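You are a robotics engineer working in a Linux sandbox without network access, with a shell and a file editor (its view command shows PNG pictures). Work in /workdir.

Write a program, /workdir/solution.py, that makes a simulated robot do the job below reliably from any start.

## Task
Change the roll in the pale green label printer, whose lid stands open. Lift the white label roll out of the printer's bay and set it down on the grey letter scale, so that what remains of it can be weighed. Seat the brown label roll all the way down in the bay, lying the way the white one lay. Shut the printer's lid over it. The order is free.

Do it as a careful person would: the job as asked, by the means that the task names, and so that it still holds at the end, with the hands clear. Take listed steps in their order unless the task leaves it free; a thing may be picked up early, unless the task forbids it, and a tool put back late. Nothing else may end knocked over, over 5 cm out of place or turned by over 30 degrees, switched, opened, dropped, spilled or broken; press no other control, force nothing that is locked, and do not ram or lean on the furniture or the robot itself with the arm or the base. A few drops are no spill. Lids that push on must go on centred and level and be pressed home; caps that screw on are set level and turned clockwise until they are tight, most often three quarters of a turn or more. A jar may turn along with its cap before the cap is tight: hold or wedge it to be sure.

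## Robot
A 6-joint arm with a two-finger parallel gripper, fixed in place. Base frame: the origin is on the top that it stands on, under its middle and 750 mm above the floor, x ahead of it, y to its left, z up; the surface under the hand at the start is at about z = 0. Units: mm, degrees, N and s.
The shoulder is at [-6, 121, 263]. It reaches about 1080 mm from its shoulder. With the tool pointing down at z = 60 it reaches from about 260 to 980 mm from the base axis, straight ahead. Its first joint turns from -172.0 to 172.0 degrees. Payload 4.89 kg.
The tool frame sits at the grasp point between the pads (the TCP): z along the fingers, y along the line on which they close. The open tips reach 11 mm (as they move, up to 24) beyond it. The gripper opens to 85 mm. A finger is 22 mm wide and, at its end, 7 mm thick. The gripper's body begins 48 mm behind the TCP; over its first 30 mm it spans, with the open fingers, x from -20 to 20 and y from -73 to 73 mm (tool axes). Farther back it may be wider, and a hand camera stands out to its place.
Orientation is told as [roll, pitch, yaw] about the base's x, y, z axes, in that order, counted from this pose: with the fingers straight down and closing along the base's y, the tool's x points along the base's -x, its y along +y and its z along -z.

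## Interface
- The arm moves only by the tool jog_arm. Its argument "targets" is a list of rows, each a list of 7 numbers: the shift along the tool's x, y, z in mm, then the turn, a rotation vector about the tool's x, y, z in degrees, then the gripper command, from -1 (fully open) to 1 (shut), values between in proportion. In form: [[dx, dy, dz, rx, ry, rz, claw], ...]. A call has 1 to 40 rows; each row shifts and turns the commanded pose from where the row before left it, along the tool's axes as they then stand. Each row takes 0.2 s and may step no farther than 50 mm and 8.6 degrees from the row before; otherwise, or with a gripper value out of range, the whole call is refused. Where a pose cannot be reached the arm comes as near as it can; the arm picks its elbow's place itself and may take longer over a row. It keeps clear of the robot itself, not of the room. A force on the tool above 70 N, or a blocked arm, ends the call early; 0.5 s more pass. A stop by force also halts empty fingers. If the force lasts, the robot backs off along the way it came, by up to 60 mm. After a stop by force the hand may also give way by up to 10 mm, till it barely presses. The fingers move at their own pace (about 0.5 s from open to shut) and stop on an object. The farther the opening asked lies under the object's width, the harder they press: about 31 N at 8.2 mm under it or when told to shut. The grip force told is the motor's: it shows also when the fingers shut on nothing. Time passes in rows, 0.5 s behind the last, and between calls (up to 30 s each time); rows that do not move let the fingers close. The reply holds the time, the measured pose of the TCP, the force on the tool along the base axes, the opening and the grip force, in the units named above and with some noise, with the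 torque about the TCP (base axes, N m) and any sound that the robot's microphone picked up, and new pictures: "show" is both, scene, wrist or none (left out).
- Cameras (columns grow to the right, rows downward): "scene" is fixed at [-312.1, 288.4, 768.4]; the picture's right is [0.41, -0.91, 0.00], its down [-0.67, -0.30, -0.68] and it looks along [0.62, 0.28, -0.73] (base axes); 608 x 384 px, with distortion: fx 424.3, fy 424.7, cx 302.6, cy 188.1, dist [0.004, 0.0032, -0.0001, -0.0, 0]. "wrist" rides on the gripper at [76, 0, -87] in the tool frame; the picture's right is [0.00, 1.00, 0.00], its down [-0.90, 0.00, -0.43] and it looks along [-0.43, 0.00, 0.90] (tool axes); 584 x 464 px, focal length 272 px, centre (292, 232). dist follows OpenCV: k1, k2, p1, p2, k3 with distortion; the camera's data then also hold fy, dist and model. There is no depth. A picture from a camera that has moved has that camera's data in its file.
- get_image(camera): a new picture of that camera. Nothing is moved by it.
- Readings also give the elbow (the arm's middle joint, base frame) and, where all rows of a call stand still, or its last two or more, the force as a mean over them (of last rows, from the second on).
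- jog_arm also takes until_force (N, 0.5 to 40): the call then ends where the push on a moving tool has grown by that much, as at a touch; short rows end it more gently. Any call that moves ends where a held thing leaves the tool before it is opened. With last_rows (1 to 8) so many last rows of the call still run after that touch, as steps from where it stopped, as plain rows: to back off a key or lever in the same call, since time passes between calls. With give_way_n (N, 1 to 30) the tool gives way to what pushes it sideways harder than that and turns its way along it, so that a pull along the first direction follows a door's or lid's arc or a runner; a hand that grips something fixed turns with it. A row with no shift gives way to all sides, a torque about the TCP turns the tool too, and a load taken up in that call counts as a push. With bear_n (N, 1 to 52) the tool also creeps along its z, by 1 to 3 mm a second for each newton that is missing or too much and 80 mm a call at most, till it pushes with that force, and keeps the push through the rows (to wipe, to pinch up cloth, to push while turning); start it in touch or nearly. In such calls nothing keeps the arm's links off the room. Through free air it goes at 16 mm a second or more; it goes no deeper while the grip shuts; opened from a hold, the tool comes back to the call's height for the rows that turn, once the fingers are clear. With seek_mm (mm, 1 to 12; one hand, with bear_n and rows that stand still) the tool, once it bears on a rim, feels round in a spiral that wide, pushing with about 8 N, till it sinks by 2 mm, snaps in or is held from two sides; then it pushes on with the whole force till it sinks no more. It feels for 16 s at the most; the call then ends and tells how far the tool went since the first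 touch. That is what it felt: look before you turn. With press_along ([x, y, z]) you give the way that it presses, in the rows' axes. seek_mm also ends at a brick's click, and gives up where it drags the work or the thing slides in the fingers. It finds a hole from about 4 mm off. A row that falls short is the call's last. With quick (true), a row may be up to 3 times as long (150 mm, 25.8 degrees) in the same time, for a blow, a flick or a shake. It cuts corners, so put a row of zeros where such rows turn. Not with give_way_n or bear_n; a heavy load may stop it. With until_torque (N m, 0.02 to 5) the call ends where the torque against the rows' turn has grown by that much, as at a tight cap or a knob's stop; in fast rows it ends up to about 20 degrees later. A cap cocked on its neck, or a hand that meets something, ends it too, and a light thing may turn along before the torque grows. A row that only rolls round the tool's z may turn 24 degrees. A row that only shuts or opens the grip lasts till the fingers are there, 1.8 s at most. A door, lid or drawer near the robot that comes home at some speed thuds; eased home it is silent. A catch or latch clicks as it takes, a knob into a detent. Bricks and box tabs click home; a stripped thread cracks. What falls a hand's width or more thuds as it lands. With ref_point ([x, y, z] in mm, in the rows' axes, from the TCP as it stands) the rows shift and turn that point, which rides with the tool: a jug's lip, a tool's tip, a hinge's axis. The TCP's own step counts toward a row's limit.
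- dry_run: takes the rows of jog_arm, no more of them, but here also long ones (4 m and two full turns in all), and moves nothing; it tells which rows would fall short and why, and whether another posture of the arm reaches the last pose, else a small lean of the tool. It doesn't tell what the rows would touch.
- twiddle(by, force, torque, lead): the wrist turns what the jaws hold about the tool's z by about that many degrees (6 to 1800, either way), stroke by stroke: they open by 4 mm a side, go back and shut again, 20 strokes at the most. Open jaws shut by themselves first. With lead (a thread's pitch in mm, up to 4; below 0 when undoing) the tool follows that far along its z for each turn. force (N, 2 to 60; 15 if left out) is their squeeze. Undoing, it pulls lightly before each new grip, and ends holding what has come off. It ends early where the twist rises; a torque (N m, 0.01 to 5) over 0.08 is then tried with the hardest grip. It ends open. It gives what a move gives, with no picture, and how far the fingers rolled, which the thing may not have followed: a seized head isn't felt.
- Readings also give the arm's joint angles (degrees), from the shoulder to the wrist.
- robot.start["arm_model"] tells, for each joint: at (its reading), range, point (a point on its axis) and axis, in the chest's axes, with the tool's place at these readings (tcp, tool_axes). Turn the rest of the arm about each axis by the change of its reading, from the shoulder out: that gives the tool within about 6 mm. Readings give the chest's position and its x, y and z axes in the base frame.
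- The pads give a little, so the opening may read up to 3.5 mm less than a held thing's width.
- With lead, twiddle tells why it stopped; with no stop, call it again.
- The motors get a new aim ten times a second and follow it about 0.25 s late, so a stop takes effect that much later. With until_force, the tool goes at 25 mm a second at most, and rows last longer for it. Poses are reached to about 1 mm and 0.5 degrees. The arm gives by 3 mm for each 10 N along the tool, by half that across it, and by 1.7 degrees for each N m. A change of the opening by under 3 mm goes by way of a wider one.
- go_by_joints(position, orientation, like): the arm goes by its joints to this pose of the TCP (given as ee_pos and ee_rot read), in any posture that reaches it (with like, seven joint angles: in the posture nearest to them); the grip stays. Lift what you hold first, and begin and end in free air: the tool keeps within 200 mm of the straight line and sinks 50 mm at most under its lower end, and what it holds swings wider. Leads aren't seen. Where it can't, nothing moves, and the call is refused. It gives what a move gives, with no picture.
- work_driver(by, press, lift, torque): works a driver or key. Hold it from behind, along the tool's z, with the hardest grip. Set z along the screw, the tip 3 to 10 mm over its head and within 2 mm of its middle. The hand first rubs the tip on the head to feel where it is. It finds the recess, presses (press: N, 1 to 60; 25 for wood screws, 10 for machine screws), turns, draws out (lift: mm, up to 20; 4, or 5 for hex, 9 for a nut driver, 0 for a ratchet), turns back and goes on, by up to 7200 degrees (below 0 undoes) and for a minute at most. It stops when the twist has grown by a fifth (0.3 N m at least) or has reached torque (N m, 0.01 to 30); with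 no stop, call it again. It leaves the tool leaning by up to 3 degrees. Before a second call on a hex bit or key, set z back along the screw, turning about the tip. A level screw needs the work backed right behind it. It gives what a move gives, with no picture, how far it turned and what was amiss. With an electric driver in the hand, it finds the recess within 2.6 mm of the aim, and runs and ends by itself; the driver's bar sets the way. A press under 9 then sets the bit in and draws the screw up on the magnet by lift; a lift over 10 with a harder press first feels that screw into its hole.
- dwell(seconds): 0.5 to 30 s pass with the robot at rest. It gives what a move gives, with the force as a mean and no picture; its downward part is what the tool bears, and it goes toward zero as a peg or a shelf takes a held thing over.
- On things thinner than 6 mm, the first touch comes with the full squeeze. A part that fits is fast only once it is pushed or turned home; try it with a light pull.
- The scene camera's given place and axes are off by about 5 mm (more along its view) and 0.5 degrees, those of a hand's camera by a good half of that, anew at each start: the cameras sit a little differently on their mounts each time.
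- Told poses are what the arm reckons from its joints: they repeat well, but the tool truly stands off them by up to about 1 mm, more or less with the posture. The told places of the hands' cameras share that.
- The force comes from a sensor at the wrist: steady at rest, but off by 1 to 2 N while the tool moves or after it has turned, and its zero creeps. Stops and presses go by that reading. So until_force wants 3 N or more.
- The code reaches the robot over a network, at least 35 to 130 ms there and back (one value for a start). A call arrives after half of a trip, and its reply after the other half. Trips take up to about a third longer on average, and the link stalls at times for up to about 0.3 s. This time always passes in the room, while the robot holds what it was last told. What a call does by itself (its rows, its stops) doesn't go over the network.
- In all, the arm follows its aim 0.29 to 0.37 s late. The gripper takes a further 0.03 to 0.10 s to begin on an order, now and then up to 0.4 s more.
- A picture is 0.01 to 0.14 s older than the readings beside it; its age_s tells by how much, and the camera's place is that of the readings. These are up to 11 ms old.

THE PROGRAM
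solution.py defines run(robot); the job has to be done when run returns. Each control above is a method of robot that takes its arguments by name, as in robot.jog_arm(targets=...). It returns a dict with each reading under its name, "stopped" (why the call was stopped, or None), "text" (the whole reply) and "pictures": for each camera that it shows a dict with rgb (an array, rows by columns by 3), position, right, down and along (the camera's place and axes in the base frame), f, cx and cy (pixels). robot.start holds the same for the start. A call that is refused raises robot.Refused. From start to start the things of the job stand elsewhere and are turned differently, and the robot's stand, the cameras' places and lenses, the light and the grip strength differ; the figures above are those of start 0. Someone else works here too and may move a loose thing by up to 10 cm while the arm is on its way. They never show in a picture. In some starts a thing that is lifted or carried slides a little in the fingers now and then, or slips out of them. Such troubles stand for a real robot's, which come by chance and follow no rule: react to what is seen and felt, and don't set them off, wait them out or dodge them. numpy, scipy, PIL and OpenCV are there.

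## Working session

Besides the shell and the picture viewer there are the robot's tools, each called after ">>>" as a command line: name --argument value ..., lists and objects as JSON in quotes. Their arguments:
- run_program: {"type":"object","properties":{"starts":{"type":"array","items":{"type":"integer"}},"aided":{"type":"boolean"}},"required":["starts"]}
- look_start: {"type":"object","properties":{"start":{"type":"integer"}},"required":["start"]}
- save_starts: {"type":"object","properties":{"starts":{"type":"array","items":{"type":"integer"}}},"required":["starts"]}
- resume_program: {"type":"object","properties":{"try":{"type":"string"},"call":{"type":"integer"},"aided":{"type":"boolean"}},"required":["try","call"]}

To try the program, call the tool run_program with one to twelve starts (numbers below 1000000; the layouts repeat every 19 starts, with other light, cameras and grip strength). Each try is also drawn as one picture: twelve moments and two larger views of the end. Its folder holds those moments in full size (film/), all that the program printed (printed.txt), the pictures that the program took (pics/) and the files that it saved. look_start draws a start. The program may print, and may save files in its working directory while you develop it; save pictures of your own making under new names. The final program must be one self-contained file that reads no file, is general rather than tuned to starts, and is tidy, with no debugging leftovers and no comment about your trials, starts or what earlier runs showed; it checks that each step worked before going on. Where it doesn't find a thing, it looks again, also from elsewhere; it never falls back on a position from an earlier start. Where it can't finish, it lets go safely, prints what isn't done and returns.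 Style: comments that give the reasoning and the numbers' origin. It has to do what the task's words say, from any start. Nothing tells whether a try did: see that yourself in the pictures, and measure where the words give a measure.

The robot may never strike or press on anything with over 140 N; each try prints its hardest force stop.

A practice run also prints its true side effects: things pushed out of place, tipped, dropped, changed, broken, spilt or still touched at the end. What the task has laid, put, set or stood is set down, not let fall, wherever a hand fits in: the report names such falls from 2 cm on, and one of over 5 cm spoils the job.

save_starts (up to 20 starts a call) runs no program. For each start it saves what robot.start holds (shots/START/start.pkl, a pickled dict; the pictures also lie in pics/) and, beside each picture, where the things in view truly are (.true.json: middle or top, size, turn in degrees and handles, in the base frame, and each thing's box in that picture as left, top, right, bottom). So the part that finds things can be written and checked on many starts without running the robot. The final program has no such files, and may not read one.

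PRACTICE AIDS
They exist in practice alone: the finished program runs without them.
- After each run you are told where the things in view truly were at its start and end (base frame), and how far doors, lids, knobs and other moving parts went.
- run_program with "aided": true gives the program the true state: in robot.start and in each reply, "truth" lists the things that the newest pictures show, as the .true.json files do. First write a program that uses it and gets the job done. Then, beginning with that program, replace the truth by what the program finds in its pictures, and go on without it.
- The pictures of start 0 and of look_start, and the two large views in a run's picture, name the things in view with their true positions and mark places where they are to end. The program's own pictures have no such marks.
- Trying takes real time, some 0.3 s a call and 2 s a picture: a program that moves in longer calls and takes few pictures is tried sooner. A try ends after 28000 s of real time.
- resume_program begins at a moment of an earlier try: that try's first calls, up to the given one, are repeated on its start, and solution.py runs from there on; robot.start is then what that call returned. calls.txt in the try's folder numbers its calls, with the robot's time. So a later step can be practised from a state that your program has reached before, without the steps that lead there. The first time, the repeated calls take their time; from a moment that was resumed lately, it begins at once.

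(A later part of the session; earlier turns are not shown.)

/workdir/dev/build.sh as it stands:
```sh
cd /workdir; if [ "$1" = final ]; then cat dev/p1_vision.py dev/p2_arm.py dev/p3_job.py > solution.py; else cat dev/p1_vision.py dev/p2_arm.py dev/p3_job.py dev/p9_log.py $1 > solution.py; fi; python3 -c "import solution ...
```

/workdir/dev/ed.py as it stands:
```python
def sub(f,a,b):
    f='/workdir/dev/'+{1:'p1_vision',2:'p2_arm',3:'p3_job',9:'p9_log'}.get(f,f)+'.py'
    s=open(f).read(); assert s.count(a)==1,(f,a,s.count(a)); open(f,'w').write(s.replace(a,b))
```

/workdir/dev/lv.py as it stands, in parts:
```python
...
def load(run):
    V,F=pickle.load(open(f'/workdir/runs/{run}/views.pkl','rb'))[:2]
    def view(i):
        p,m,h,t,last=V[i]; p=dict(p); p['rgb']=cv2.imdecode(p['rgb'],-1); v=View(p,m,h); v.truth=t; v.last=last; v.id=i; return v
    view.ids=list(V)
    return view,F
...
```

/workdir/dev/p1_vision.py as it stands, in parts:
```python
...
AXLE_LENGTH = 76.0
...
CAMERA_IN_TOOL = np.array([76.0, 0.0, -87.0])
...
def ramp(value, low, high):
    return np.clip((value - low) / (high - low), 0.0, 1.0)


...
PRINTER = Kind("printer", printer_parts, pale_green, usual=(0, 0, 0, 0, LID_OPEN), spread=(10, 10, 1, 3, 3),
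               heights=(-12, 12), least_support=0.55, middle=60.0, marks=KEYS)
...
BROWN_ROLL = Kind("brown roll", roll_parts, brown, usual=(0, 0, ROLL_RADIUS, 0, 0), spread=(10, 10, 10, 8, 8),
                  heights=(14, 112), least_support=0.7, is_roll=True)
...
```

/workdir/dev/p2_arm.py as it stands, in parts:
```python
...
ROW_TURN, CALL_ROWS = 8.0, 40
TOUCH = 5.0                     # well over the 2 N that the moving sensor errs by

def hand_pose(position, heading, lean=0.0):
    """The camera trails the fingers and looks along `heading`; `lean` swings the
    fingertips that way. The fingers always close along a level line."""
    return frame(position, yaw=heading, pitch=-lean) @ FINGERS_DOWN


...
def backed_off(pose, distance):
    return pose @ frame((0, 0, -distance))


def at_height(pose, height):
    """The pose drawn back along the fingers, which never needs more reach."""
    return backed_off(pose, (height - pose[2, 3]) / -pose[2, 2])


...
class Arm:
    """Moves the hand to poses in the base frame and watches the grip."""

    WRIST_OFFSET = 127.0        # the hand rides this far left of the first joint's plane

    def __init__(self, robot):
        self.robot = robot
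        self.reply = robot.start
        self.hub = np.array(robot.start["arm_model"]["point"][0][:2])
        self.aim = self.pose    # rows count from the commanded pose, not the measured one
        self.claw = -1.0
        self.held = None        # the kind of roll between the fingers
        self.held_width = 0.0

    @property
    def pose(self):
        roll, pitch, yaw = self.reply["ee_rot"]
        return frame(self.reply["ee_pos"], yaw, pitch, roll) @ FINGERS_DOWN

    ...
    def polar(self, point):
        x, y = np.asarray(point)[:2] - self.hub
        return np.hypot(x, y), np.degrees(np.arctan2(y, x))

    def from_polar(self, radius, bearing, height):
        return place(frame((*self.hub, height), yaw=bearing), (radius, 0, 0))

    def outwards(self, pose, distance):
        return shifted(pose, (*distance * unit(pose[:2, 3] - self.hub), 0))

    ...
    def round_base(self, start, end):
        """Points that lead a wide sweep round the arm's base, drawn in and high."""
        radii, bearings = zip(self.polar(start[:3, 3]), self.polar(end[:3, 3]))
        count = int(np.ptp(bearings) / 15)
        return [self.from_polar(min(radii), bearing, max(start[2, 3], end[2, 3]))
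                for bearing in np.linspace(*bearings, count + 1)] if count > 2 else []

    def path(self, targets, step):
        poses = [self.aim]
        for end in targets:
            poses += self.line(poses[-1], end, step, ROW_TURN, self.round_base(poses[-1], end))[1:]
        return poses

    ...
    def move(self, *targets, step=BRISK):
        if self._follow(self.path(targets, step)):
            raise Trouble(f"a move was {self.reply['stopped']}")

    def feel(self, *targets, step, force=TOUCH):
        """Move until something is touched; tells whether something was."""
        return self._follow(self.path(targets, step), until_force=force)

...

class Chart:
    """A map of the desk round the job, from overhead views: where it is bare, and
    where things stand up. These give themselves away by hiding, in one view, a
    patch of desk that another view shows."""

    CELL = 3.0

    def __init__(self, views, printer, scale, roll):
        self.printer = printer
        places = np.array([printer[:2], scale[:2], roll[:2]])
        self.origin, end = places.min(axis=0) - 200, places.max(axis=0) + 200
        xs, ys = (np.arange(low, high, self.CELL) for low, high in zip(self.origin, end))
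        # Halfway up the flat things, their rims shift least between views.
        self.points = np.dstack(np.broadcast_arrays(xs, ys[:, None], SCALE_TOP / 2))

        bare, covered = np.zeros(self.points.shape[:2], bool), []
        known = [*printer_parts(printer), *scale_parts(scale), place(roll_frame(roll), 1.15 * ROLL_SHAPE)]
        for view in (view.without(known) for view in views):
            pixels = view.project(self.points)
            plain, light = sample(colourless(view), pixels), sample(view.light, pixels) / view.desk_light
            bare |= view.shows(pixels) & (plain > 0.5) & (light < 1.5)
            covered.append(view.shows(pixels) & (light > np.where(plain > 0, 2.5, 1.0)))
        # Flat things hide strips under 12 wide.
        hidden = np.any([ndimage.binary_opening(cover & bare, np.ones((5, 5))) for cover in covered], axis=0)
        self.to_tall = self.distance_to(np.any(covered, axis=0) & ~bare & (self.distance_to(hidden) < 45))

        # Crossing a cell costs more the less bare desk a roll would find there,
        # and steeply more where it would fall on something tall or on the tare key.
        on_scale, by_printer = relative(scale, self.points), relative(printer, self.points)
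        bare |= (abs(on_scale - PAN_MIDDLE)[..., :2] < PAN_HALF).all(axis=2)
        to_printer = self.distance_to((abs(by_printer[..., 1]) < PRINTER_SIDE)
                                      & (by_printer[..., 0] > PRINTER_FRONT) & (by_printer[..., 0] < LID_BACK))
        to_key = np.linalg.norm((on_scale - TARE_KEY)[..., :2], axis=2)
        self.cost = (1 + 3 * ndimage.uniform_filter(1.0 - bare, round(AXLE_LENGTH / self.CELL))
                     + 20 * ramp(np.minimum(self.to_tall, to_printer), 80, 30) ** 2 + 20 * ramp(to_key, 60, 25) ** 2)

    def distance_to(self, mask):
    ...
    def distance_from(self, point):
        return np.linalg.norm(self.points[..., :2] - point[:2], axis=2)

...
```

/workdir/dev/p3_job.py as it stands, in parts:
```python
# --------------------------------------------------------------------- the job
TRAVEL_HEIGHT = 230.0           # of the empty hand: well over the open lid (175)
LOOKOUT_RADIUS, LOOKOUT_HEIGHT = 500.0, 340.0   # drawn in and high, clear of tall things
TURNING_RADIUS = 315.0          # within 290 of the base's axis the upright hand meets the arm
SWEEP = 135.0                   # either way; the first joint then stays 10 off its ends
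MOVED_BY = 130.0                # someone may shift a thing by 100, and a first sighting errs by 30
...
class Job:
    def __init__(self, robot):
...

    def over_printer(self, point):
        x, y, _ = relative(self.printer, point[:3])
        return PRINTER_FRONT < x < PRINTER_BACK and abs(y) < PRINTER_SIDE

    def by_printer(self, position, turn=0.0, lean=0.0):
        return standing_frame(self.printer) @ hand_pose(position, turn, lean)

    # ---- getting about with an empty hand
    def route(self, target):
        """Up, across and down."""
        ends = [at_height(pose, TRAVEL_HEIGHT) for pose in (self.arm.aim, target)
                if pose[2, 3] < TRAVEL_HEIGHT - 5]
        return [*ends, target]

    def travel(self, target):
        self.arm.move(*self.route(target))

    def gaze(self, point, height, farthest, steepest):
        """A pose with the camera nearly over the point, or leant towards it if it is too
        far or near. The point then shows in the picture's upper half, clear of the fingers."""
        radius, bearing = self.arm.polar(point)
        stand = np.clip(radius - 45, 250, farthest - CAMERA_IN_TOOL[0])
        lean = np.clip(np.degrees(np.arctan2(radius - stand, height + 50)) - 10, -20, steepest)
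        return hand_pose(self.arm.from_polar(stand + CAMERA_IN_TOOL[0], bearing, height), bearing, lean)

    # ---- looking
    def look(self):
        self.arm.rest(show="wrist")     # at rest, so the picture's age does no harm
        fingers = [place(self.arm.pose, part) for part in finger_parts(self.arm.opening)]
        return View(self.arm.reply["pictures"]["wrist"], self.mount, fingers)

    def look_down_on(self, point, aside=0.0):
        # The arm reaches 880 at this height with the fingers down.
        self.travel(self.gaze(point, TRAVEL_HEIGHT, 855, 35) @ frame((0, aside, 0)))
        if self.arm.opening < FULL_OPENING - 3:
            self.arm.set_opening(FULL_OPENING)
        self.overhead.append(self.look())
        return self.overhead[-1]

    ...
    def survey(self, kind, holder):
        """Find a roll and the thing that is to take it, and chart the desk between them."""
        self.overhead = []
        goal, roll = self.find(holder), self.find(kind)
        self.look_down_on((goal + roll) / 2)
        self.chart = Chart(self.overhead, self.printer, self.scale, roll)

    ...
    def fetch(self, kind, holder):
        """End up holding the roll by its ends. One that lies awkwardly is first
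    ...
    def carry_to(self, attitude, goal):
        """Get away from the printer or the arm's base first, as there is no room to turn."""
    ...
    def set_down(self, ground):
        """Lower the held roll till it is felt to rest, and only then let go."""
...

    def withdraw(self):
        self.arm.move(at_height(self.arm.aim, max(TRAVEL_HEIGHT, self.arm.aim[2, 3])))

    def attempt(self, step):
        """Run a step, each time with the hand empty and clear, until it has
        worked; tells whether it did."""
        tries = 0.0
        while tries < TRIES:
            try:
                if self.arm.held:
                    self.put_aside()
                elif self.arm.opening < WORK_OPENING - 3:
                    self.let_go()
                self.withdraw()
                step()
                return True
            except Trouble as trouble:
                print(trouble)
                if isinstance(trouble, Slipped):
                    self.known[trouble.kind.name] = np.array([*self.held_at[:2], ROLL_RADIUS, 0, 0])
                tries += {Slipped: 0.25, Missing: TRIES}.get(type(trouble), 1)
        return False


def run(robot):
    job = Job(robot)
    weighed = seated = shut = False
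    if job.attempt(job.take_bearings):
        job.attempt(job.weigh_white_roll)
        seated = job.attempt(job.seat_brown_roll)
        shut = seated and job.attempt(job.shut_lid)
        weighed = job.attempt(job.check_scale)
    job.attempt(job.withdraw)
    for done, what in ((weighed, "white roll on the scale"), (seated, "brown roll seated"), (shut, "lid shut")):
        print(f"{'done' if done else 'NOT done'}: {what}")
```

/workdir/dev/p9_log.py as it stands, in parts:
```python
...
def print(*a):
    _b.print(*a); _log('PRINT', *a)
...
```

>>> resume_program --try "031_start1001" --call 81 --aided true

```text
start 1001: the program ran to its end; ended at 258 s after 1451 calls; force stops 0; side effects: none; picture: runs/032_start1001/film.png
truly, at the start (base frame, mm): white label roll middle [69.0, 650.0, 34.0], turned -90.0 degrees; letter scale pan top [383.0, 880.0, 18.0], turned -90.0 degrees; kraft label roll middle [45.0, 375.0, 24.0], turned 131.0 degrees; roll bay top [69.0, 650.0, 8.0], turned -90.0 degrees; label printer lid middle [127.0, 650.0, 117.0], turned to 105.0 degrees (shut 0.0, open 105.0); print key middle [-12.0, 625.0, 70.0], slid to -0.0 (shut 0.0, open 2.0); printer power key middle [-12.0, 675.0, 70.0], slid to -0.0 (shut 0.0, open 2.0); label printer middle [16.0, 650.0, 35.0], turned -90.0 degrees; label printer cord middle [173.0, 648.0, 34.0]
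truly, at the end (base frame, mm): white label roll middle [384.0, 883.0, 42.0], turned -20.0 degrees; letter scale pan top [383.0, 880.0, 18.0], turned -90.0 degrees; kraft label roll middle [63.0, 213.0, 24.0], turned 179.0 degrees; roll bay top [69.0, 650.0, 8.0], turned -90.0 degrees; label printer lid middle [127.0, 650.0, 117.0], turned to 105.0 degrees (shut 0.0, open 105.0); sealed gift bag middle [632.0, -241.0, 122.0], turned -90.0 degrees; towel bear middle [629.0, -240.0, 75.0], turned -90.0 degrees; gel pen middle [603.0, -133.0, 74.0], turned 168.0 degrees; brush marker cap middle [623.0, -88.0, 144.0], turned 178.0 degrees; coin purse middle [543.0, -211.0, 12.0], turned -90.0 degrees; book charm pen middle [602.0, -110.0, 78.0], turned -164.0 degrees; yellow stamp print sheet middle [499.0, -214.0, 0.0], its own corners [[476.0, -152.0, 0.0], [475.0, -275.0, 0.0], [523.0, -276.0, 0.0], [524.0, -152.0, 0.0]], 100% lying open; slim highlighter cap middle [617.0, -78.0, 119.0], turned 178.0 degrees; ice cream receipt middle [524.0, -315.0, 0.0], its own corners [[464.0, -273.0, 1.0], [458.0, -346.0, 0.0], [584.0, -356.0, 0.0], [590.0, -283.0, 0.0]], 100% lying open; brush marker cap middle [627.0, -65.0, 148.0], turned 179.0 degrees; cheque print sheet middle [429.0, -213.0, 0.0], its own corners [[382.0, -151.0, 0.0], [383.0, -275.0, 0.0], [476.0, -274.0, 1.0], [476.0, -151.0, 1.0]], 100% lying open
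truly, parts that move: label printer lid turns from 0 (shut) to 105 (open) degrees: 105 at the start, 105 to 105 on the way, 105 at the end; print key slides from 0 (shut) to 2 (open) mm: -0 at the start, -0 to -0 on the way, -0 at the end; printer power key slides from 0 (shut) to 2 (open) mm: -0 at the start, -0 to -0 on the way, -0 at the end; letter scale tare button slides from 0 (shut) to 2 (open) mm: -0 at the start, -0 to -0 on the way, -0 at the end; stapler arm turns from 0 (shut) to 9 (open) degrees: -0 at the start, -0 to -0 on the way, -0 at the end; tapes drawer slides from 0 (shut) to 110 (open) mm: 0 at the start, 0 to 0 on the way, 0 at the end; erasers drawer slides from 0 (shut) to 110 (open) mm: 0 at the start, 0 to 0 on the way, 0 at the end; clips drawer slides from 0 (shut) to 110 (open) mm: 0 at the start, 0 to 0 on the way, 0 at the end
```

```bash
cd /workdir && cat runs/032_*/map.txt
```

```text
time_s: 151.2
ee_pos: [109.0, 341.5, 229.5]
ee_rot: [0.0, 0.9, 89.3]
ft_force: [0.3, 0.7, -0.5]
mean force: [0.24, 0.73, -0.59]
moment: [-0.1, 0.04, -0.02]
width: 84.8
finger_force: 0.1
joint angles: [59.3, -15.8, 0.0, 136.4, 119.8, 90.5, -30.0]
elbow: [-4.9, -96.1, 672.1]
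joints allow a turn about the tool's z of: [200.0, -140.0]
chest position: [-0.0, 0.1, 263.0]
chest axes: [[1.0, 0.0, 0.0], [0.0, 1.0, 0.0], [0.0, 0.0, 1.0]]
would fall short: row 1, 2, 3 (row 1: the arm would meet the robot's body; short by 25.0 mm and 0.0 degrees; another posture of the arm reaches the last pose)
would fall short: row 2, 3, 4, 5, 6, 7, 8, 9, 10, 11, 12, 13, 14, 15, 16, 17, 18 (row 2: the arm would meet the robot's body; short by 4.0 mm and 0.0 degrees; another posture of the arm reaches the last pose)
time_s: 152.1
ee_pos: [104.7, 341.3, 229.6]
ee_rot: [-0.1, 0.8, 89.3]
ft_force: [0.5, 0.5, -0.7]
moment: [-0.06, 0.05, -0.03]
width: 84.8
finger_force: 0.0
joint angles: [60.0, -15.9, 0.0, 136.5, 119.8, 90.5, -29.3]
elbow: [-3.9, -98.0, 672.1]
out of reach, approached as far as the arm can: row 1 (row 1: the arm would meet the robot's body; short by 25.0 mm and 0.0 degrees)
joints allow a turn about the tool's z of: [200.0, -140.0]
chest position: [-0.0, 0.1, 263.0]
chest axes: [[1.0, 0.0, 0.0], [0.0, 1.0, 0.0], [0.0, 0.0, 1.0]]
120 230   0 ####################
120 230 -10 ####################
120 230 -20 ####################
120 130   0 .....###############
120 130 -10 ####################
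120 130 -20 ####################
120 55   0 ........############
120 55 -10 ....################
120 55 -20 ####################
105 230   0 ...........#########
105 230 -10 .......#############
105 230 -20 ...#################
105 130   0 ......##############
105 130 -10 ...#################
105 130 -20 ####################
105 55   0 ........############
105 55 -10 ....################
105 55 -20 ####################
90 230   0 ...............#####
90 230 -10 ...........#########
90 230 -20 .......#############
90 130   0 .......#############
90 130 -10 ....################
90 130 -20 ####################
90 55   0 ........############
90 55 -10 ....################
90 55 -20 ####################
75 230   0 ...............#####
75 230 -10 ...........#########
75 230 -20 .......#############
75 130   0 ......##############
75 130 -10 ...#################
75 130 -20 ####################
75 55   0 ........############
75 55 -10 ....################
75 55 -20 ####################
60 230   0 ............########
60 230 -10 .........###########
60 230 -20 ....################
60 130   0 .....###############
60 130 -10 ####################
60 130 -20 ####################
60 55   0 ........############
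60 55 -10 ....################
60 55 -20 ####################
30 230   0 ####################
30 230 -10 ####################
30 230 -20 ####################
30 130   0 .....###############
30 130 -10 ####################
30 130 -20 ####################
30 55   0 ........############
30 55 -10 ....################
30 55 -20 ####################
0 230   0 ####################
0 230 -10 ####################
0 230 -20 ####################
0 130   0 .....###############
0 130 -10 ####################
0 130 -20 ####################
0 55   0 ........############
0 55 -10 ....################
0 55 -20 ####################
-30 230   0 ####################
-30 230 -10 ####################
-30 230 -20 ####################
-30 130   0 .....###############
-30 130 -10 ####################
-30 130 -20 ####################
-30 55   0 ........############
-30 55 -10 ....################
-30 55 -20 ####################
```

```bash
cd /workdir/dev && python3 - <<'E'
from ed import sub
sub(2,'''    WRIST_OFFSET = 127.0        # the hand rides this far left of the first joint's plane
''','''    WRIST_OFFSET = 127.0        # the hand rides this far left of the first joint's plane
    HAND_LENGTH = 230.0         # from the wrist to the TCP
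    # The arm meets the robot's body if the wrist comes nearer to the first
    # joint's axis than 280 with the hand low, or 400 with it high.
    NEAREST_LOW, NEAREST_HIGH = 315.0, 405.0
''')
sub(2,'''        return [self.from_polar(min(radii), bearing, max(start[2, 3], end[2, 3]))
''','''        return [self.from_polar(max(min(radii), self.NEAREST_HIGH), bearing, max(start[2, 3], end[2, 3]))
''')
sub(2,'''    def path(self, targets, step):
''','''    def way_up(self, pose):
        """Back along the fingers, and once over small things also away from the arm's base."""
        way = [at_height(pose, height) for height in (OVER_SMALL_THINGS, TRAVEL_HEIGHT) if pose[2, 3] < height - 5]
        if way:
            radius, _ = self.polar(backed_off(way[-1], self.HAND_LENGTH)[:3, 3])
            way[-1] = self.outwards(way[-1], max(self.NEAREST_HIGH - radius, 0.0))
        return way

    def route(self, target):
        """Up, across and down."""
        return [*self.way_up(self.aim), *reversed(self.way_up(target)), target]

    def path(self, targets, step):
''')
sub(2,'''TOUCH = 5.0 ''','''TRAVEL_HEIGHT = 230.0           # of the empty hand: well over the open lid (175)
OVER_SMALL_THINGS = 120.0       # the fingertips then clear the printer's case by 30
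TOUCH = 5.0 ''')
sub(2,'''    def feel(self, *targets''','''    def travel(self, target):
        self.move(*self.route(target))

    def withdraw(self):
        self.move(*self.way_up(self.aim))

    def feel(self, *targets''')
sub(3,'''TRAVEL_HEIGHT = 230.0           # of the empty hand: well over the open lid (175)
''','')
sub(3,'''TURNING_RADIUS = 315.0          # within 290 of the base's axis the upright hand meets the arm
''','')
sub(3,'''    # ---- getting about with an empty hand
    def route(self, target):
        """Up, across and down."""
        ends = [at_height(pose, TRAVEL_HEIGHT) for pose in (self.arm.aim, target)
                if pose[2, 3] < TRAVEL_HEIGHT - 5]
        return [*ends, target]

    def travel(self, target):
        self.arm.move(*self.route(target))

''','''    # ---- looking
''')
sub(3,'''    # ---- looking
    def look(self):''','''    def look(self):''')
sub(3,'''    def withdraw(self):
        self.arm.move(at_height(self.arm.aim, max(TRAVEL_HEIGHT, self.arm.aim[2, 3])))

''','')
sub(3,'''        stand = np.clip(radius - 45, 250, farthest - CAMERA_IN_TOOL[0])
        lean = np.clip(np.degrees(np.arctan2(radius - stand, height + 50)) - 10, -20, steepest)
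        return hand_pose(self.arm.from_polar(stand + CAMERA_IN_TOOL[0], bearing, height), bearing, lean)
''','''        beyond = radius + CAMERA_IN_TOOL[0]     # with the TCP here, the camera is right over the point
        stand = np.clip(beyond - 45, self.arm.NEAREST_HIGH, farthest)
        lean = np.clip(np.degrees(np.arctan2(beyond - stand, height + 50)) - 10, -steepest, steepest)
        return hand_pose(self.arm.from_polar(stand, bearing, height), bearing, lean)
''')
s=open('p3_job.py').read()
s=s.replace('self.route(','self.arm.route(').replace('self.travel(','self.arm.travel(').replace('self.withdraw()','self.arm.withdraw()').replace('job.withdraw','job.arm.withdraw').replace('TURNING_RADIUS','self.arm.NEAREST_LOW')
s=s.replace('Chart(self.overhead, self.printer, self.scale, roll)','Chart(self.overhead, self.printer, self.scale, roll, self.arm.hub)')
open('p3_job.py','w').write(s)
E
grep -n "class Chart" p*.py; python3 - <<'E'
from ed import sub
import re
n=3 if 'class Chart' in open('p3_job.py').read() else 2
sub(n,'def __init__(self, views, printer, scale, roll):','def __init__(self, views, printer, scale, roll, hub):')
sub(n,'''        # Crossing a cell costs more the less bare desk a roll would find there,
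        # and steeply more where it would fall on something tall or on the tare key.
''','''        # Crossing a cell costs more the less bare desk a roll would find there, and steeply
        # more where it would fall on something tall or on the tare key, or the arm is cramped.
''')
sub(n,'''        self.cost = (1 + 3 * ndimage.uniform_filter(1.0 - bare, round(AXLE_LENGTH / self.CELL))
                     + 20 * ramp(np.minimum(self.to_tall, to_printer), 80, 30) ** 2 + 20 * ramp(to_key, 60, 25) ** 2)
''','''        risks = [ramp(np.minimum(self.to_tall, to_printer), 80, 30), ramp(to_key, 60, 25),
                 ramp(self.distance_from(hub) - Arm.NEAREST_LOW, 15, -35)]
        self.cost = (1 + 3 * ndimage.uniform_filter(1.0 - bare, round(AXLE_LENGTH / self.CELL))
                     + 20 * np.square(risks).sum(axis=0))
''')
E
sed -i 's/self\.withdraw()/self.arm.withdraw()/g' fake4.py; sed -i 's/^_cases = .*/_cases = [(215, 0, 0), (215, 90, 0), (200, 50, -15), (170, -30, 12), (175, 75, 0), (245, -80, -10), (290, 30, -10), (300, 90, 0)]/' fake4.py; grep -n "Chart(" *.py; cd .. && bash dev/build.sh dev/fake4.py
```

```text
p2_arm.py:237:class Chart:
ch.py:6:    return Chart([view(i) for i in ids],pr,sc,roll),[view(i) for i in ids],pr,sc,roll
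p3_job.py:168:        self.chart = Chart(self.overhead, self.printer, self.scale, roll, self.arm.hub)
```

>>> run_program --starts '[1001,1002]' --aided true

```text
start 1001: the program ran to its end; ended at 1032 s after 581 calls; force stops 0; side effects: none; picture: runs/033_start1001/film.png
truly, at the start (base frame, mm): white label roll middle [69.0, 650.0, 34.0], turned -90.0 degrees; letter scale pan top [383.0, 880.0, 18.0], turned -90.0 degrees; kraft label roll middle [45.0, 375.0, 24.0], turned 131.0 degrees; roll bay top [69.0, 650.0, 8.0], turned -90.0 degrees; label printer lid middle [127.0, 650.0, 117.0], turned to 105.0 degrees (shut 0.0, open 105.0); print key middle [-12.0, 625.0, 70.0], slid to -0.0 (shut 0.0, open 2.0); printer power key middle [-12.0, 675.0, 70.0], slid to -0.0 (shut 0.0, open 2.0); label printer middle [16.0, 650.0, 35.0], turned -90.0 degrees; label printer cord middle [173.0, 648.0, 34.0]
truly, at the end (base frame, mm): white label roll middle [384.0, 886.0, 42.0], turned -20.0 degrees; letter scale pan top [383.0, 880.0, 18.0], turned -90.0 degrees; label printer lid middle [70.0, 651.0, 73.0], turned to -0.0 degrees (shut 0.0, open 105.0); letter scale tare button middle [279.0, 825.0, 19.0], slid to -0.0 (shut 0.0, open 2.0); rubber stamp middle [200.0, 840.0, 39.0], turned -90.0 degrees; letter scale middle [365.0, 880.0, 9.0], turned -90.0 degrees; ink pad middle [400.0, 732.0, 8.0], turned -90.0 degrees; stapler arm middle [205.0, 989.0, 41.0], turned to -0.0 degrees (shut 0.0, open 9.0); stapler middle [205.0, 990.0, 16.0], turned -84.0 degrees; label printer plug middle [240.0, 620.0, 22.0], turned -90.0 degrees; label printer cord middle [173.0, 648.0, 34.0]; ink pad middle [400.0, 616.0, 8.0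], turned -90.0 degrees; glue stick middle [535.0, 620.0, 49.0], turned -90.0 degrees; dial middle [670.0, 890.0, 198.0], turned to 0.0 degrees (shut 0.0, open 355.0); trinket dish middle [670.0, 785.0, 162.0], turned -90.0 degrees; tape dispenser middle [310.0, 515.0, 36.0], turned -4.0 degrees
truly, parts that move: label printer lid turns from 0 (shut) to 105 (open) degrees: 105 at the start, -0 to 105 on the way, -0 at the end; print key slides from 0 (shut) to 2 (open) mm: -0 at the start, -0 to -0 on the way, -0 at the end; printer power key slides from 0 (shut) to 2 (open) mm: -0 at the start, -0 to -0 on the way, -0 at the end; letter scale tare button slides from 0 (shut) to 2 (open) mm: -0 at the start, -0 to -0 on the way, -0 at the end; stapler arm turns from 0 (shut) to 9 (open) degrees: -0 at the start, -0 to -0 on the way, -0 at the end; tapes drawer slides from 0 (shut) to 110 (open) mm: 0 at the start, 0 to 0 on the way, 0 at the end; erasers drawer slides from 0 (shut) to 110 (open) mm: 0 at the start, 0 to 0 on the way, 0 at the end; clips drawer slides from 0 (shut) to 110 (open) mm: 0 at the start, 0 to 0 on the way, 0 at the end
CASE (215, 0, 0)
CASE (215, 90, 0)
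CASE (200, 50, -15)
CASE (170, -30, 12)
CASE (175, 75, 0)
CASE (245, -80, -10)
CASE (290, 30, -10)
CASE (300, 90, 0)
done: white roll on the scale
done: brown roll seated
done: lid shut

start 1002: the program ran to its end; ended at 614 s after 307 calls; force stops 0; side effects: none; picture: runs/033_start1002/film.png
truly, at the start (base frame, mm): white label roll middle [600.0, -68.0, 34.0], turned -180.0 degrees; letter scale pan top [830.0, -383.0, 18.0], turned 180.0 degrees; kraft label roll middle [359.0, 69.0, 24.0], turned -143.0 degrees; roll bay top [600.0, -68.0, 8.0], turned -180.0 degrees; label printer lid middle [600.0, -127.0, 117.0], turned to 105.0 degrees (shut 0.0, open 105.0); print key middle [575.0, 12.0, 70.0], slid to -0.0 (shut 0.0, open 2.0); printer power key middle [625.0, 12.0, 70.0], slid to -0.0 (shut 0.0, open 2.0); label printer middle [600.0, -16.0, 35.0], turned -180.0 degrees; label printer cord middle [598.0, -173.0, 34.0]; label printer plug middle [570.0, -240.0, 22.0], turned 180.0 degrees
truly, at the end (base frame, mm): white label roll middle [829.0, -383.0, 42.0], turned -117.0 degrees; letter scale pan top [830.0, -383.0, 18.0], turned -180.0 degrees; label printer lid middle [599.0, -70.0, 73.0], turned to -0.0 degrees (shut 0.0, open 105.0); letter scale middle [830.0, -365.0, 9.0], turned -180.0 degrees; letter scale tare button middle [775.0, -279.0, 19.0], slid to -0.0 (shut 0.0, open 2.0); stapler arm middle [939.0, -205.0, 41.0], turned to -0.0 degrees (shut 0.0, open 9.0); rubber stamp middle [790.0, -200.0, 39.0], turned 180.0 degrees; stapler middle [940.0, -205.0, 16.0], turned -174.0 degrees; ink pad middle [682.0, -400.0, 8.0], turned 180.0 degrees; dial middle [840.0, -670.0, 198.0], turned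 to 0.0 degrees (shut 0.0, open 355.0); timer middle [840.0, -670.0, 167.0], turned 180.0 degrees; tapes drawer middle [846.0, -658.0, 100.0], slid to 0.0 (shut 0.0, open 110.0); rose badge blank middle [1075.0, -210.0, 3.0], turned 180.0 degrees; label printer plug middle [570.0, -240.0, 22.0], turned 180.0 degrees; trinket dish middle [735.0, -670.0, 162.0], turned 180.0 degrees; label printer cord middle [597.0, -172.0, 34.0]
truly, parts that move: label printer lid turns from 0 (shut) to 105 (open) degrees: 105 at the start, -0 to 105 on the way, -0 at the end; print key slides from 0 (shut) to 2 (open) mm: -0 at the start, -0 to -0 on the way, -0 at the end; printer power key slides from 0 (shut) to 2 (open) mm: -0 at the start, -0 to -0 on the way, -0 at the end; letter scale tare button slides from 0 (shut) to 2 (open) mm: -0 at the start, -0 to -0 on the way, -0 at the end; stapler arm turns from 0 (shut) to 9 (open) degrees: -0 at the start, -0 to -0 on the way, -0 at the end; dial turns from 0 (shut) to 355 (open) degrees: 0 at the start, 0 to 0 on the way, 0 at the end; tapes drawer slides from 0 (shut) to 110 (open) mm: 0 at the start, 0 to 0 on the way, 0 at the end; clips drawer slides from 0 (shut) to 110 (open) mm: 0 at the start, 0 to 0 on the way, 0 at the end
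the brown roll does not show where it was
done: white roll on the scale
done: brown roll seated
done: lid shut
```

```bash
cd /workdir && cat > dev/fake5.py <<'E'


# ===== dev only: lay the brown roll in odd places, again and again
_rng = np.random.default_rng()
_cases = [(130, -200), (160, -260), (150, -125), (85, -380), (-140, -200), (-130, -100), (105, -90), (110, -300)]
_seat0 = Job.seat_brown_roll
def _seat(self):
    while _cases:
        self.fetch(BROWN_ROLL, PRINTER)
        x, y = _cases.pop(0)
        turn = _rng.uniform(0, 180) if (x, y) not in ((85, -380), (105, -90), (-140, -200)) else _rng.uniform(-10, 20) + 90 * (x < 0)
        spot = self.by_printer((x, y, 0), turn)
        print('CASE', x, y, round(turn))
        self.carry_to(spot, spot[:3, 3]); self.set_down(0.0); self.arm.withdraw()
        self.known[BROWN_ROLL.name] = np.array([*self.by_printer((x - 95 * np.sign(x), y - 20, 24))[:3, 3], 0, 0])
    _seat0(self)
Job.seat_brown_roll = _seat
TRIES = 14
E
bash dev/build.sh dev/fake5.py
```

```text
(no output)
```

>>> run_program --starts '[1003,1000,1024]' --aided true

```text
start 1003: the program ran to its end; ended at 691 s after 321 calls; force stops 0; side effects: none; picture: runs/034_start1003/film.png
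truly, at the start (base frame, mm): white label roll middle [750.0, -68.0, 34.0], turned -180.0 degrees; letter scale pan top [980.0, -383.0, 18.0], turned 180.0 degrees; kraft label roll middle [373.0, 88.0, 24.0], turned -167.0 degrees; roll bay top [750.0, -68.0, 8.0], turned -180.0 degrees; label printer lid middle [750.0, -127.0, 117.0], turned to 105.0 degrees (shut 0.0, open 105.0); print key middle [725.0, 12.0, 70.0], slid to -0.0 (shut 0.0, open 2.0); printer power key middle [775.0, 12.0, 70.0], slid to -0.0 (shut 0.0, open 2.0); label printer middle [750.0, -16.0, 35.0], turned -180.0 degrees
truly, at the end (base frame, mm): white label roll middle [981.0, -384.0, 42.0], turned -113.0 degrees; letter scale pan top [980.0, -383.0, 18.0], turned -180.0 degrees; kraft label roll middle [749.0, -69.0, 34.0], turned 0.0 degrees; roll bay top [749.0, -69.0, 8.0], turned 180.0 degrees; label printer lid middle [749.0, -70.0, 73.0], turned to -0.0 degrees (shut 0.0, open 105.0); letter scale tare button middle [925.0, -279.0, 19.0], slid to -0.0 (shut 0.0, open 2.0); rubber stamp middle [940.0, -200.0, 39.0], turned 180.0 degrees; ink pad middle [832.0, -400.0, 8.0], turned 180.0 degrees; label printer plug middle [720.0, -240.0, 22.0], turned 180.0 degrees; label printer cord middle [747.0, -173.0, 34.0]; letter scale middle [980.0, -365.0, 9.0], turned -180.0 degrees; ink pad middle [716.0, -400.0, 8.0], turned 180.0 degrees; stapler arm middle [1089.0, -205.0, 41.0], turned to -0.0 degrees (shut 0.0, open 9.0); stapler middle [1090.0, -205.0, 16.0], turned -174.0 degrees; tape dispenser middle [615.0, -310.0, 36.0], turned -94.0 degrees; glue stick middle [720.0, -535.0, 49.0], turned -180.0 degrees
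truly, parts that move: label printer lid turns from 0 (shut) to 105 (open) degrees: 105 at the start, -0 to 105 on the way, -0 at the end; print key slides from 0 (shut) to 2 (open) mm: -0 at the start, -0 to -0 on the way, -0 at the end; printer power key slides from 0 (shut) to 2 (open) mm: -0 at the start, -0 to -0 on the way, -0 at the end; letter scale tare button slides from 0 (shut) to 2 (open) mm: -0 at the start, -0 to -0 on the way, -0 at the end; stapler arm turns from 0 (shut) to 9 (open) degrees: -0 at the start, -0 to -0 on the way, -0 at the end; tapes drawer slides from 0 (shut) to 110 (open) mm: 0 at the start, 0 to 0 on the way, 0 at the end; erasers drawer slides from 0 (shut) to 110 (open) mm: 0 at the start, 0 to 0 on the way, 0 at the end; clips drawer slides from 0 (shut) to 110 (open) mm: 0 at the start, 0 to 0 on the way, 0 at the end
CASE 130 -200 111
CASE 160 -260 139
CASE 150 -125 56
the fingers met something on their way to the brown roll
CASE 85 -380 19
CASE -140 -200 105
CASE -130 -100 156
CASE 105 -90 7
CASE 110 -300 111
done: white roll on the scale
done: brown roll seated
done: lid shut

start 1000: the program ran to its end; ended at 549 s after 272 calls; force stops 0; side effects: none; picture: runs/034_start1000/film.png
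truly, at the start (base frame, mm): white label roll middle [69.0, 700.0, 34.0], turned -90.0 degrees; letter scale pan top [383.0, 930.0, 18.0], turned -90.0 degrees; kraft label roll middle [17.0, 517.0, 24.0], turned 81.0 degrees; roll bay top [69.0, 700.0, 8.0], turned -90.0 degrees; label printer lid middle [127.0, 700.0, 117.0], turned to 105.0 degrees (shut 0.0, open 105.0); print key middle [-12.0, 675.0, 70.0], slid to -0.0 (shut 0.0, open 2.0); printer power key middle [-12.0, 725.0, 70.0], slid to -0.0 (shut 0.0, open 2.0); label printer middle [16.0, 700.0, 35.0], turned -90.0 degrees; label printer cord middle [173.0, 698.0, 34.0]; label printer plug middle [240.0, 670.0, 22.0], turned -90.0 degrees; tape dispenser middle [310.0, 565.0, 36.0], turned -4.0 degrees; bird bookmark middle [252.0, 334.0, 15.0], turned -90.0 degrees; zebra bookmark middle [233.0, 278.0, 15.0], turned -90.0 degrees; ink pad middle [400.0, 666.0, 8.0], turned -90.0 degrees; rubber stamp middle [200.0, 890.0, 39.0], turned -90.0 degrees; wrapped notebook middle [274.0, 299.0, 8.0], turned -90.0 degrees
truly, at the end (base frame, mm): white label roll middle [381.0, 922.0, 42.0], turned -19.0 degrees; letter scale pan top [383.0, 930.0, 18.0], turned -90.0 degrees; label printer lid middle [70.0, 700.0, 73.0], turned to -0.0 degrees (shut 0.0, open 105.0); letter scale tare button middle [279.0, 875.0, 19.0], slid to -0.0 (shut 0.0, open 2.0); rubber stamp middle [200.0, 890.0, 39.0], turned -90.0 degrees; ink pad middle [400.0, 782.0, 8.0], turned -90.0 degrees; letter scale middle [365.0, 930.0, 9.0], turned -90.0 degrees; label printer plug middle [240.0, 670.0, 22.0], turned -90.0 degrees; label printer cord middle [173.0, 698.0, 34.0]; ink pad middle [400.0, 666.0, 8.0], turned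 -90.0 degrees; stapler arm middle [205.0, 1039.0, 41.0], turned to -0.0 degrees (shut 0.0, open 9.0); stapler middle [205.0, 1040.0, 16.0], turned -84.0 degrees; tape dispenser middle [310.0, 565.0, 36.0], turned -4.0 degrees; glue stick middle [535.0, 670.0, 49.0], turned -90.0 degrees; printer power key middle [-12.0, 725.0, 70.0], slid to -0.0 (shut 0.0, open 2.0); label printer middle [16.0, 700.0, 35.0], turned -90.0 degrees
truly, parts that move: label printer lid turns from 0 (shut) to 105 (open) degrees: 105 at the start, -0 to 105 on the way, -0 at the end; print key slides from 0 (shut) to 2 (open) mm: -0 at the start, -0 to -0 on the way, -0 at the end; printer power key slides from 0 (shut) to 2 (open) mm: -0 at the start, -0 to -0 on the way, -0 at the end; letter scale tare button slides from 0 (shut) to 2 (open) mm: -0 at the start, -0 to -0 on the way, -0 at the end; stapler arm turns from 0 (shut) to 9 (open) degrees: -0 at the start, -0 to -0 on the way, -0 at the end; clips drawer slides from 0 (shut) to 110 (open) mm: 0 at the start, 0 to 0 on the way, 0 at the end; badges drawer slides from 0 (shut) to 110 (open) mm: 0 at the start, 0 to 0 on the way, 0 at the end; tapes drawer slides from 0 (shut) to 110 (open) mm: 0 at the start, 0 to 0 on the way, 0 at the end
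CASE 130 -200 19
CASE 160 -260 86
CASE 150 -125 103
the brown roll slipped out of the fingers
CASE 85 -380 -4
the brown roll slipped out of the fingers
CASE -140 -200 90
the brown roll slipped out of the fingers
CASE -130 -100 30
CASE 105 -90 0
the brown roll slipped out of the fingers
CASE 110 -300 135
done: white roll on the scale
done: brown roll seated
done: lid shut

start 1024: the program ran to its end; ended at 746 s after 378 calls; force stops 0; side effects: none; picture: runs/034_start1024/film.png
truly, at the start (base frame, mm): white label roll middle [508.0, 411.0, 34.0], turned -135.0 degrees; letter scale pan top [893.0, 352.0, 18.0], turned -135.0 degrees; kraft label roll middle [230.0, 209.0, 24.0], turned 84.0 degrees; roll bay top [508.0, 411.0, 8.0], turned -135.0 degrees; label printer lid middle [549.0, 370.0, 117.0], turned to 105.0 degrees (shut 0.0, open 105.0); print key middle [433.0, 451.0, 70.0], slid to -0.0 (shut 0.0, open 2.0); printer power key middle [469.0, 486.0, 70.0], slid to -0.0 (shut 0.0, open 2.0); label printer middle [471.0, 448.0, 35.0], turned -135.0 degrees; label printer cord middle [580.0, 336.0, 34.0]; label printer plug middle [608.0, 269.0, 22.0], turned -135.0 degrees; rubber stamp middle [735.0, 453.0, 39.0], turned -135.0 degrees; tape dispenser middle [583.0, 145.0, 36.0], turned -49.0 degrees; letter scale tare button middle [781.0, 386.0, 19.0], slid to -0.0 (shut 0.0, open 2.0)
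truly, at the end (base frame, mm): white label roll middle [897.0, 356.0, 42.0], turned -67.0 degrees; letter scale pan top [893.0, 352.0, 18.0], turned -135.0 degrees; label printer lid middle [509.0, 411.0, 73.0], turned to -0.0 degrees (shut 0.0, open 105.0); letter scale tare button middle [781.0, 386.0, 19.0], slid to -0.0 (shut 0.0, open 2.0); letter scale middle [880.0, 364.0, 9.0], turned -135.0 degrees; rubber stamp middle [735.0, 453.0, 39.0], turned -135.0 degrees; stapler arm middle [844.0, 554.0, 41.0], turned to -0.0 degrees (shut 0.0, open 9.0); ink pad middle [800.0, 235.0, 8.0], turned -135.0 degrees; stapler middle [845.0, 555.0, 16.0], turned -129.0 degrees; label printer plug middle [608.0, 269.0, 22.0], turned -135.0 degrees; label printer cord middle [580.0, 336.0, 34.0]; ink pad middle [718.0, 153.0, 8.0], turned -135.0 degrees; timer middle [1103.0, 156.0, 167.0], turned -135.0 degrees; tapes drawer middle [1099.0, 168.0, 100.0], slid to 0.0 (shut 0.0, open 110.0); glue stick middle [817.0, 60.0, 49.0], turned -135.0 degrees; clips drawer middle [1013.0, 82.0, 100.0], slid to 0.0 (shut 0.0, open 110.0)
truly, parts that move: label printer lid turns from 0 (shut) to 105 (open) degrees: 105 at the start, -0 to 105 on the way, -0 at the end; print key slides from 0 (shut) to 2 (open) mm: -0 at the start, -0 to -0 on the way, -0 at the end; printer power key slides from 0 (shut) to 2 (open) mm: -0 at the start, -0 to -0 on the way, -0 at the end; letter scale tare button slides from 0 (shut) to 2 (open) mm: -0 at the start, -0 to -0 on the way, -0 at the end; stapler arm turns from 0 (shut) to 9 (open) degrees: -0 at the start, -0 to -0 on the way, -0 at the end; dial turns from 0 (shut) to 355 (open) degrees: 0 at the start, 0 to 0 on the way, 0 at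 the end; tapes drawer slides from 0 (shut) to 110 (open) mm: 0 at the start, 0 to 0 on the way, 0 at the end; clips drawer slides from 0 (shut) to 110 (open) mm: 0 at the start, 0 to 0 on the way, 0 at the end
CASE 130 -200 46
CASE 160 -260 142
CASE 150 -125 14
the brown roll slipped out of the fingers
CASE 85 -380 16
a pose was out of reach
the brown roll slipped out of the fingers
CASE -140 -200 109
CASE -130 -100 78
the brown roll slipped out of the fingers
CASE 105 -90 7
CASE 110 -300 17
the brown roll does not show where it was
the brown roll slipped out of the fingers
done: white roll on the scale
done: brown roll seated
done: lid shut
```

```bash
cd /workdir/runs && grep -B12 -A3 "met something" 034_start1003/log.txt | cut -c1-220; echo; grep -B8 -A6 "out of reach" 034_start1024/log.txt | cut -c1-220; echo; grep -B8 -A1 "does not show" 034_start1024/log.txt | cut -c1-220; echo; grep -h "NONE" 033*/log.txt 034*/log.txt | cut -c1-220
```

```text
126 move<travel<look_down_on t 262.6 [18, -105, 230] [0.0, 1.0, -12.8] F [-0.3, -0.8, 1.0] w 84.7 0.0  
127 rest<look<look_down_on t 263.4 [18, -105, 230] [0.1, 1.0, -12.8] F [-0.6, -0.8, 0.5] w 84.7 0.1  
  FIT inspect<find<survey [34, 35] brown roll ok [623.7, -191.8, 35.7, 83.1, 59.0] sup [0.13, 1.03, 1.02, 0.56, 1.03] 1.03 [[624.0, -191.0, 35.0], 172.0, [-10.0, 80.0]]
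128 move<travel<look_down_on t 266.4 [68, -33, 230] [0.0, 1.0, -11.7] F [-0.6, -0.6, 0.6] w 84.7 0.0  
129 rest<look<look_down_on t 267.3 [68, -33, 230] [-0.1, 0.8, -11.7] F [-0.9, -0.4, 0.8] w 84.7 0.1  
  GRIP Grip(across=True, flip=180, lean=-10) rel [ 122.6 -125.8   36.1] -6.9 59.0
131 move<travel<pick t 269.8 [125, -112, 118] [0.1, 10.0, -6.9] F [-1.0, -0.7, 0.9] w 84.7 0.2  
132 rest<set_opening<pick t 271.3 [125, -112, 117] [0.1, 10.0, -6.9] F [-0.6, -0.9, 1.1] w 58.8 0.1  
133 rest<look<pick t 272.2 [125, -112, 117] [0.1, 10.0, -6.9] F [-0.6, -0.7, 1.0] w 58.8 0.0  
  FIT confirm<pick<fetch [37] brown roll ok [623.6, -192.3, 36.3, 82.6, 59.3] sup [1.07] 1.07 [[624.0, -191.0, 35.0], 172.0, [-10.0, 80.0]]
134 move<pick<fetch t 273.5 [125, -115, 98] [0.1, 10.0, -7.4] F [-0.9, -0.8, 1.2] w 58.8 0.1  
135 feel<pick<fetch t 276.7 [124, -120, 65] [0.2, 10.0, -7.4] F [0.2, 0.0, -0.2] w 58.8 0.2  stopped in row 14: the force on the tool changed b
PRINT the fingers met something on their way to the brown roll
136 move<withdraw<attempt t 278.4 [127, -92, 231] [0.1, 9.9, -7.4] F [0.1, -0.2, -1.0] w 58.8 0.0  
137 move<travel<look_down_on t 280.3 [3, 32, 229] [-0.2, 0.9, -5.8] F [0.2, -0.1, -0.1] w 58.8 0.1  
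138 rest<set_opening<look_down_on t 281.8 [4, 32, 229] [-0.2, 0.8, -5.8] F [0.3, 0.1, -0.4] w 84.7 0.0  

154 rest<look<pick t 294.2 [86, -118, 123] [-0.1, 10.0, -57.8] F [0.0, 0.4, 0.4] w 59.1 0.0  
  FIT confirm<pick<fetch [42] brown roll ok [477.3, 281.1, 24.7, 121.9, 0.2] sup [0.97] 0.97 [[478.0, 281.0, 24.0], -149.0, [-7.0, 55.0]]
155 move<pick<fetch t 295.4 [83, -117, 104] [-0.1, 10.0, -58.3] F [-0.3, 0.3, -0.4] w 59.1 0.0  
156 feel<pick<fetch t 299.5 [75, -114, 53] [-0.1, 10.0, -58.3] F [-0.1, 0.2, 0.1] w 59.1 0.0  
157 rest<set_opening<take_hold t 301.0 [74, -115, 53] [-0.1, 10.1, -58.3] F [0.4, 0.5, 0.9] w 52.1 28.5  
158 move<pick<fetch t 302.2 [74, -114, 67] [-0.1, 10.0, -58.3] F [-0.3, -0.1, -1.1] w 52.1 28.2  
PRINT CASE 85 -380 16
159 move<carry<carry_to t 310.3 [86, -364, 85] [-0.3, 0.8, -29.0] F [-0.2, 0.4, -0.7] w 52.1 28.5  
PRINT a pose was out of reach
161 move<carry<carry_to t 312.5 [105, -321, 85] [0.2, 0.6, -29.0] F [-0.3, 0.7, -0.6] w 52.1 28.9  
162 move<carry<carry_to t 316.4 [57, -197, 85] [0.1, 10.0, -28.9] F [-0.8, -0.3, -0.8] w 52.1 28.7  
163 feel<set_down<put_aside t 318.9 [58, -197, 60] [0.2, 10.0, -28.9] F [0.1, 0.0, -0.5] w 52.1 29.0  
164 feel<set_down<put_aside t 321.2 [58, -197, 53] [0.2, 10.0, -28.9] F [0.4, 0.5, -0.1] w 52.1 29.1  stopped in row 8: the force on the tool changed by
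165 rest<set_opening<let_go t 322.6 [58, -197, 53] [0.1, 10.0, -28.9] F [0.0, 0.1, -0.3] w 59.1 0.1  
166 move<let_go<set_down t 324.3 [62, -197, 78] [0.2, 10.0, -28.9] F [0.0, 0.2, -0.6] w 59.1 0.1  

  FIT inspect<find<survey [74, 75] brown roll ok [376.1, 117.3, 25.0, 144.8, 27.7] sup [0.0, 0.91, 0.9, 0.89, 0.9] 0.95 [[377.0, 118.0, 24.0], 62.0, [-5.0, 54.0]]
306 move<travel<look_down_on t 596.9 [62, -121, 231] [0.0, 0.8, 34.4] F [-1.2, 0.3, 1.1] w 85.1 0.1  
307 rest<look<look_down_on t 597.8 [62, -121, 231] [-0.1, 0.8, 34.5] F [-0.7, 0.3, 0.9] w 85.1 0.0  
  GRIP Grip(across=False, flip=180, lean=0) rel [ 112.2 -301.1   25.7] 9.3 27.7
309 move<travel<pick t 603.1 [106, -256, 114] [-27.9, 0.0, -35.2] F [-0.5, 0.7, 0.7] w 85.1 0.0  
310 rest<set_opening<pick t 604.6 [106, -256, 114] [-27.8, -0.1, -35.1] F [-0.3, 0.4, 0.6] w 59.1 0.1  
311 rest<look<pick t 605.5 [106, -256, 114] [-27.8, -0.1, -35.1] F [-0.2, 0.5, 0.6] w 59.1 0.1  
  FIT confirm<pick<fetch [77] brown roll NONE [374.7, 122.3, 31.7, 136.1, 28.5] sup [0.64] 0.64 [[377.0, 118.0, 24.0], 62.0, [-5.0, 54.0]]
PRINT the brown roll does not show where it was
312 move<withdraw<attempt t 607.3 [95, -195, 231] [-27.8, -0.1, -35.1] F [-0.4, 0.1, -0.4] w 59.1 0.2  

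  FIT confirm<pick<_lay [22] brown roll NONE [357.8, 69.7, 24.2, 127.2, -1.0] sup [0.0] 0.0 [[391.0, -8.0, 24.0], 26.0, [-9.0, 57.0]]
  FIT confirm<pick<fetch [77] brown roll NONE [374.7, 122.3, 31.7, 136.1, 28.5] sup [0.64] 0.64 [[377.0, 118.0, 24.0], 62.0, [-5.0, 54.0]]
```

```bash
cd /workdir/runs && grep -A24 "met something" 034_start1003/log.txt | grep -E "FIT|GRIP" | cut -c1-220; echo; grep -A24 "does not show" 034_start1024/log.txt | grep -E "FIT|GRIP" | cut -c1-220; cd ..; python3 dev/lv.py 3 1 034_start1024:74,75,77; python3 - <<'E'
import pickle,numpy as np
v,f,c=pickle.load(open('runs/034_start1024/views.pkl','rb'))
for x in f:
    if x[1]==[74,75]: print(np.round(x[3]),np.round(x[4],1),x[5].round(2))
E
```

```text
  FIT recognise<inspect<find [38] printer ok [749.8, -69.3, -0.5, 269.9, 105.5] sup [0.99, 0.99] 0.99 [[750.0, -115.0, 73.0], 105.0]
  FIT inspect<find<survey [39, 40] brown roll ok [623.7, -191.9, 35.5, 82.5, 58.5] sup [0.99, 0.98, 0.99, 0.99, 0.35] 0.99 [[624.0, -191.0, 35.0], 172.0, [-10.0, 80.0]]
  GRIP Grip(across=True, flip=0, lean=10) rel [ 122.7 -125.9   36. ] -7.4 58.5
  FIT confirm<pick<fetch [42] brown roll ok [624.1, -191.8, 36.1, 81.8, 58.2] sup [0.94] 0.94 [[624.0, -191.0, 35.0], 172.0, [-10.0, 80.0]]

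  FIT recognise<inspect<find [78] printer ok [507.1, 410.6, -0.5, 315.5, 105.3] sup [1.0, 1.0] 1.0 [[541.0, 378.0, 73.0], 105.0]
  FIT inspect<find<survey [79, 80] brown roll ok [376.6, 117.9, 24.3, 152.8, 0.2] sup [0.75, 1.03, 0.76, 0.65, 0.46] 1.05 [[377.0, 118.0, 24.0], 62.0, [-5.0, 54.0]]
  GRIP Grip(across=False, flip=180, lean=0) rel [ 112.  -300.3   24.9] 17.3 0.2
  FIT confirm<pick<fetch [82] brown roll ok [376.5, 117.9, 24.8, 152.6, 0.2] sup [1.28] 1.28 [[377.0, 118.0, 24.0], 62.0, [-5.0, 54.0]]
  FIT confirm<look_at_held_roll<_h [83] printer ok [507.4, 412.3, -0.4, 315.5, 105.3] sup [0.99] 0.99 [[549.0, 370.0, 117.0], 105.0]
[294. 172.  23.   0.   0.] [293.6 171.8  23.4   0.    0. ] [0.]
[376. 122.  33. 150.   0.] [376.9 118.5  24.8 152.8  -0.7] [0.91]
[376. 114.  24. 150.  25.] [376.  117.4  25.5 145.4  26.9] [0.9]
[376. 114.  24. 135.  25.] [374.9 115.8  26.3 147.6  18.4] [0.89]
[376. 118.  24. 150. -25.] [376.9 118.5  24.9 152.9  -0.9] [0.9]
[376. 118.  24. 165. -25.] [377.  118.5  24.7 152.8  -0.6] [0.93]
[376. 118.  24. 135.  59.] [376.  117.7  26.4 145.5  26.8] [0.84]
[380. 118.  24. 120.  59.] [376.1 117.3  25.  144.8  27.7] [0.95]
[376. 118.  24. 150.  59.] [376.  117.9  27.1 145.9  26.8] [0.83]
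[380. 118.  24. 165.   0.] [377.  118.5  24.7 152.8  -0.7] [0.91]
[380. 118.  24. 105.  59.] [378.3 116.8  15.6 132.   56.3] [0.48]
```

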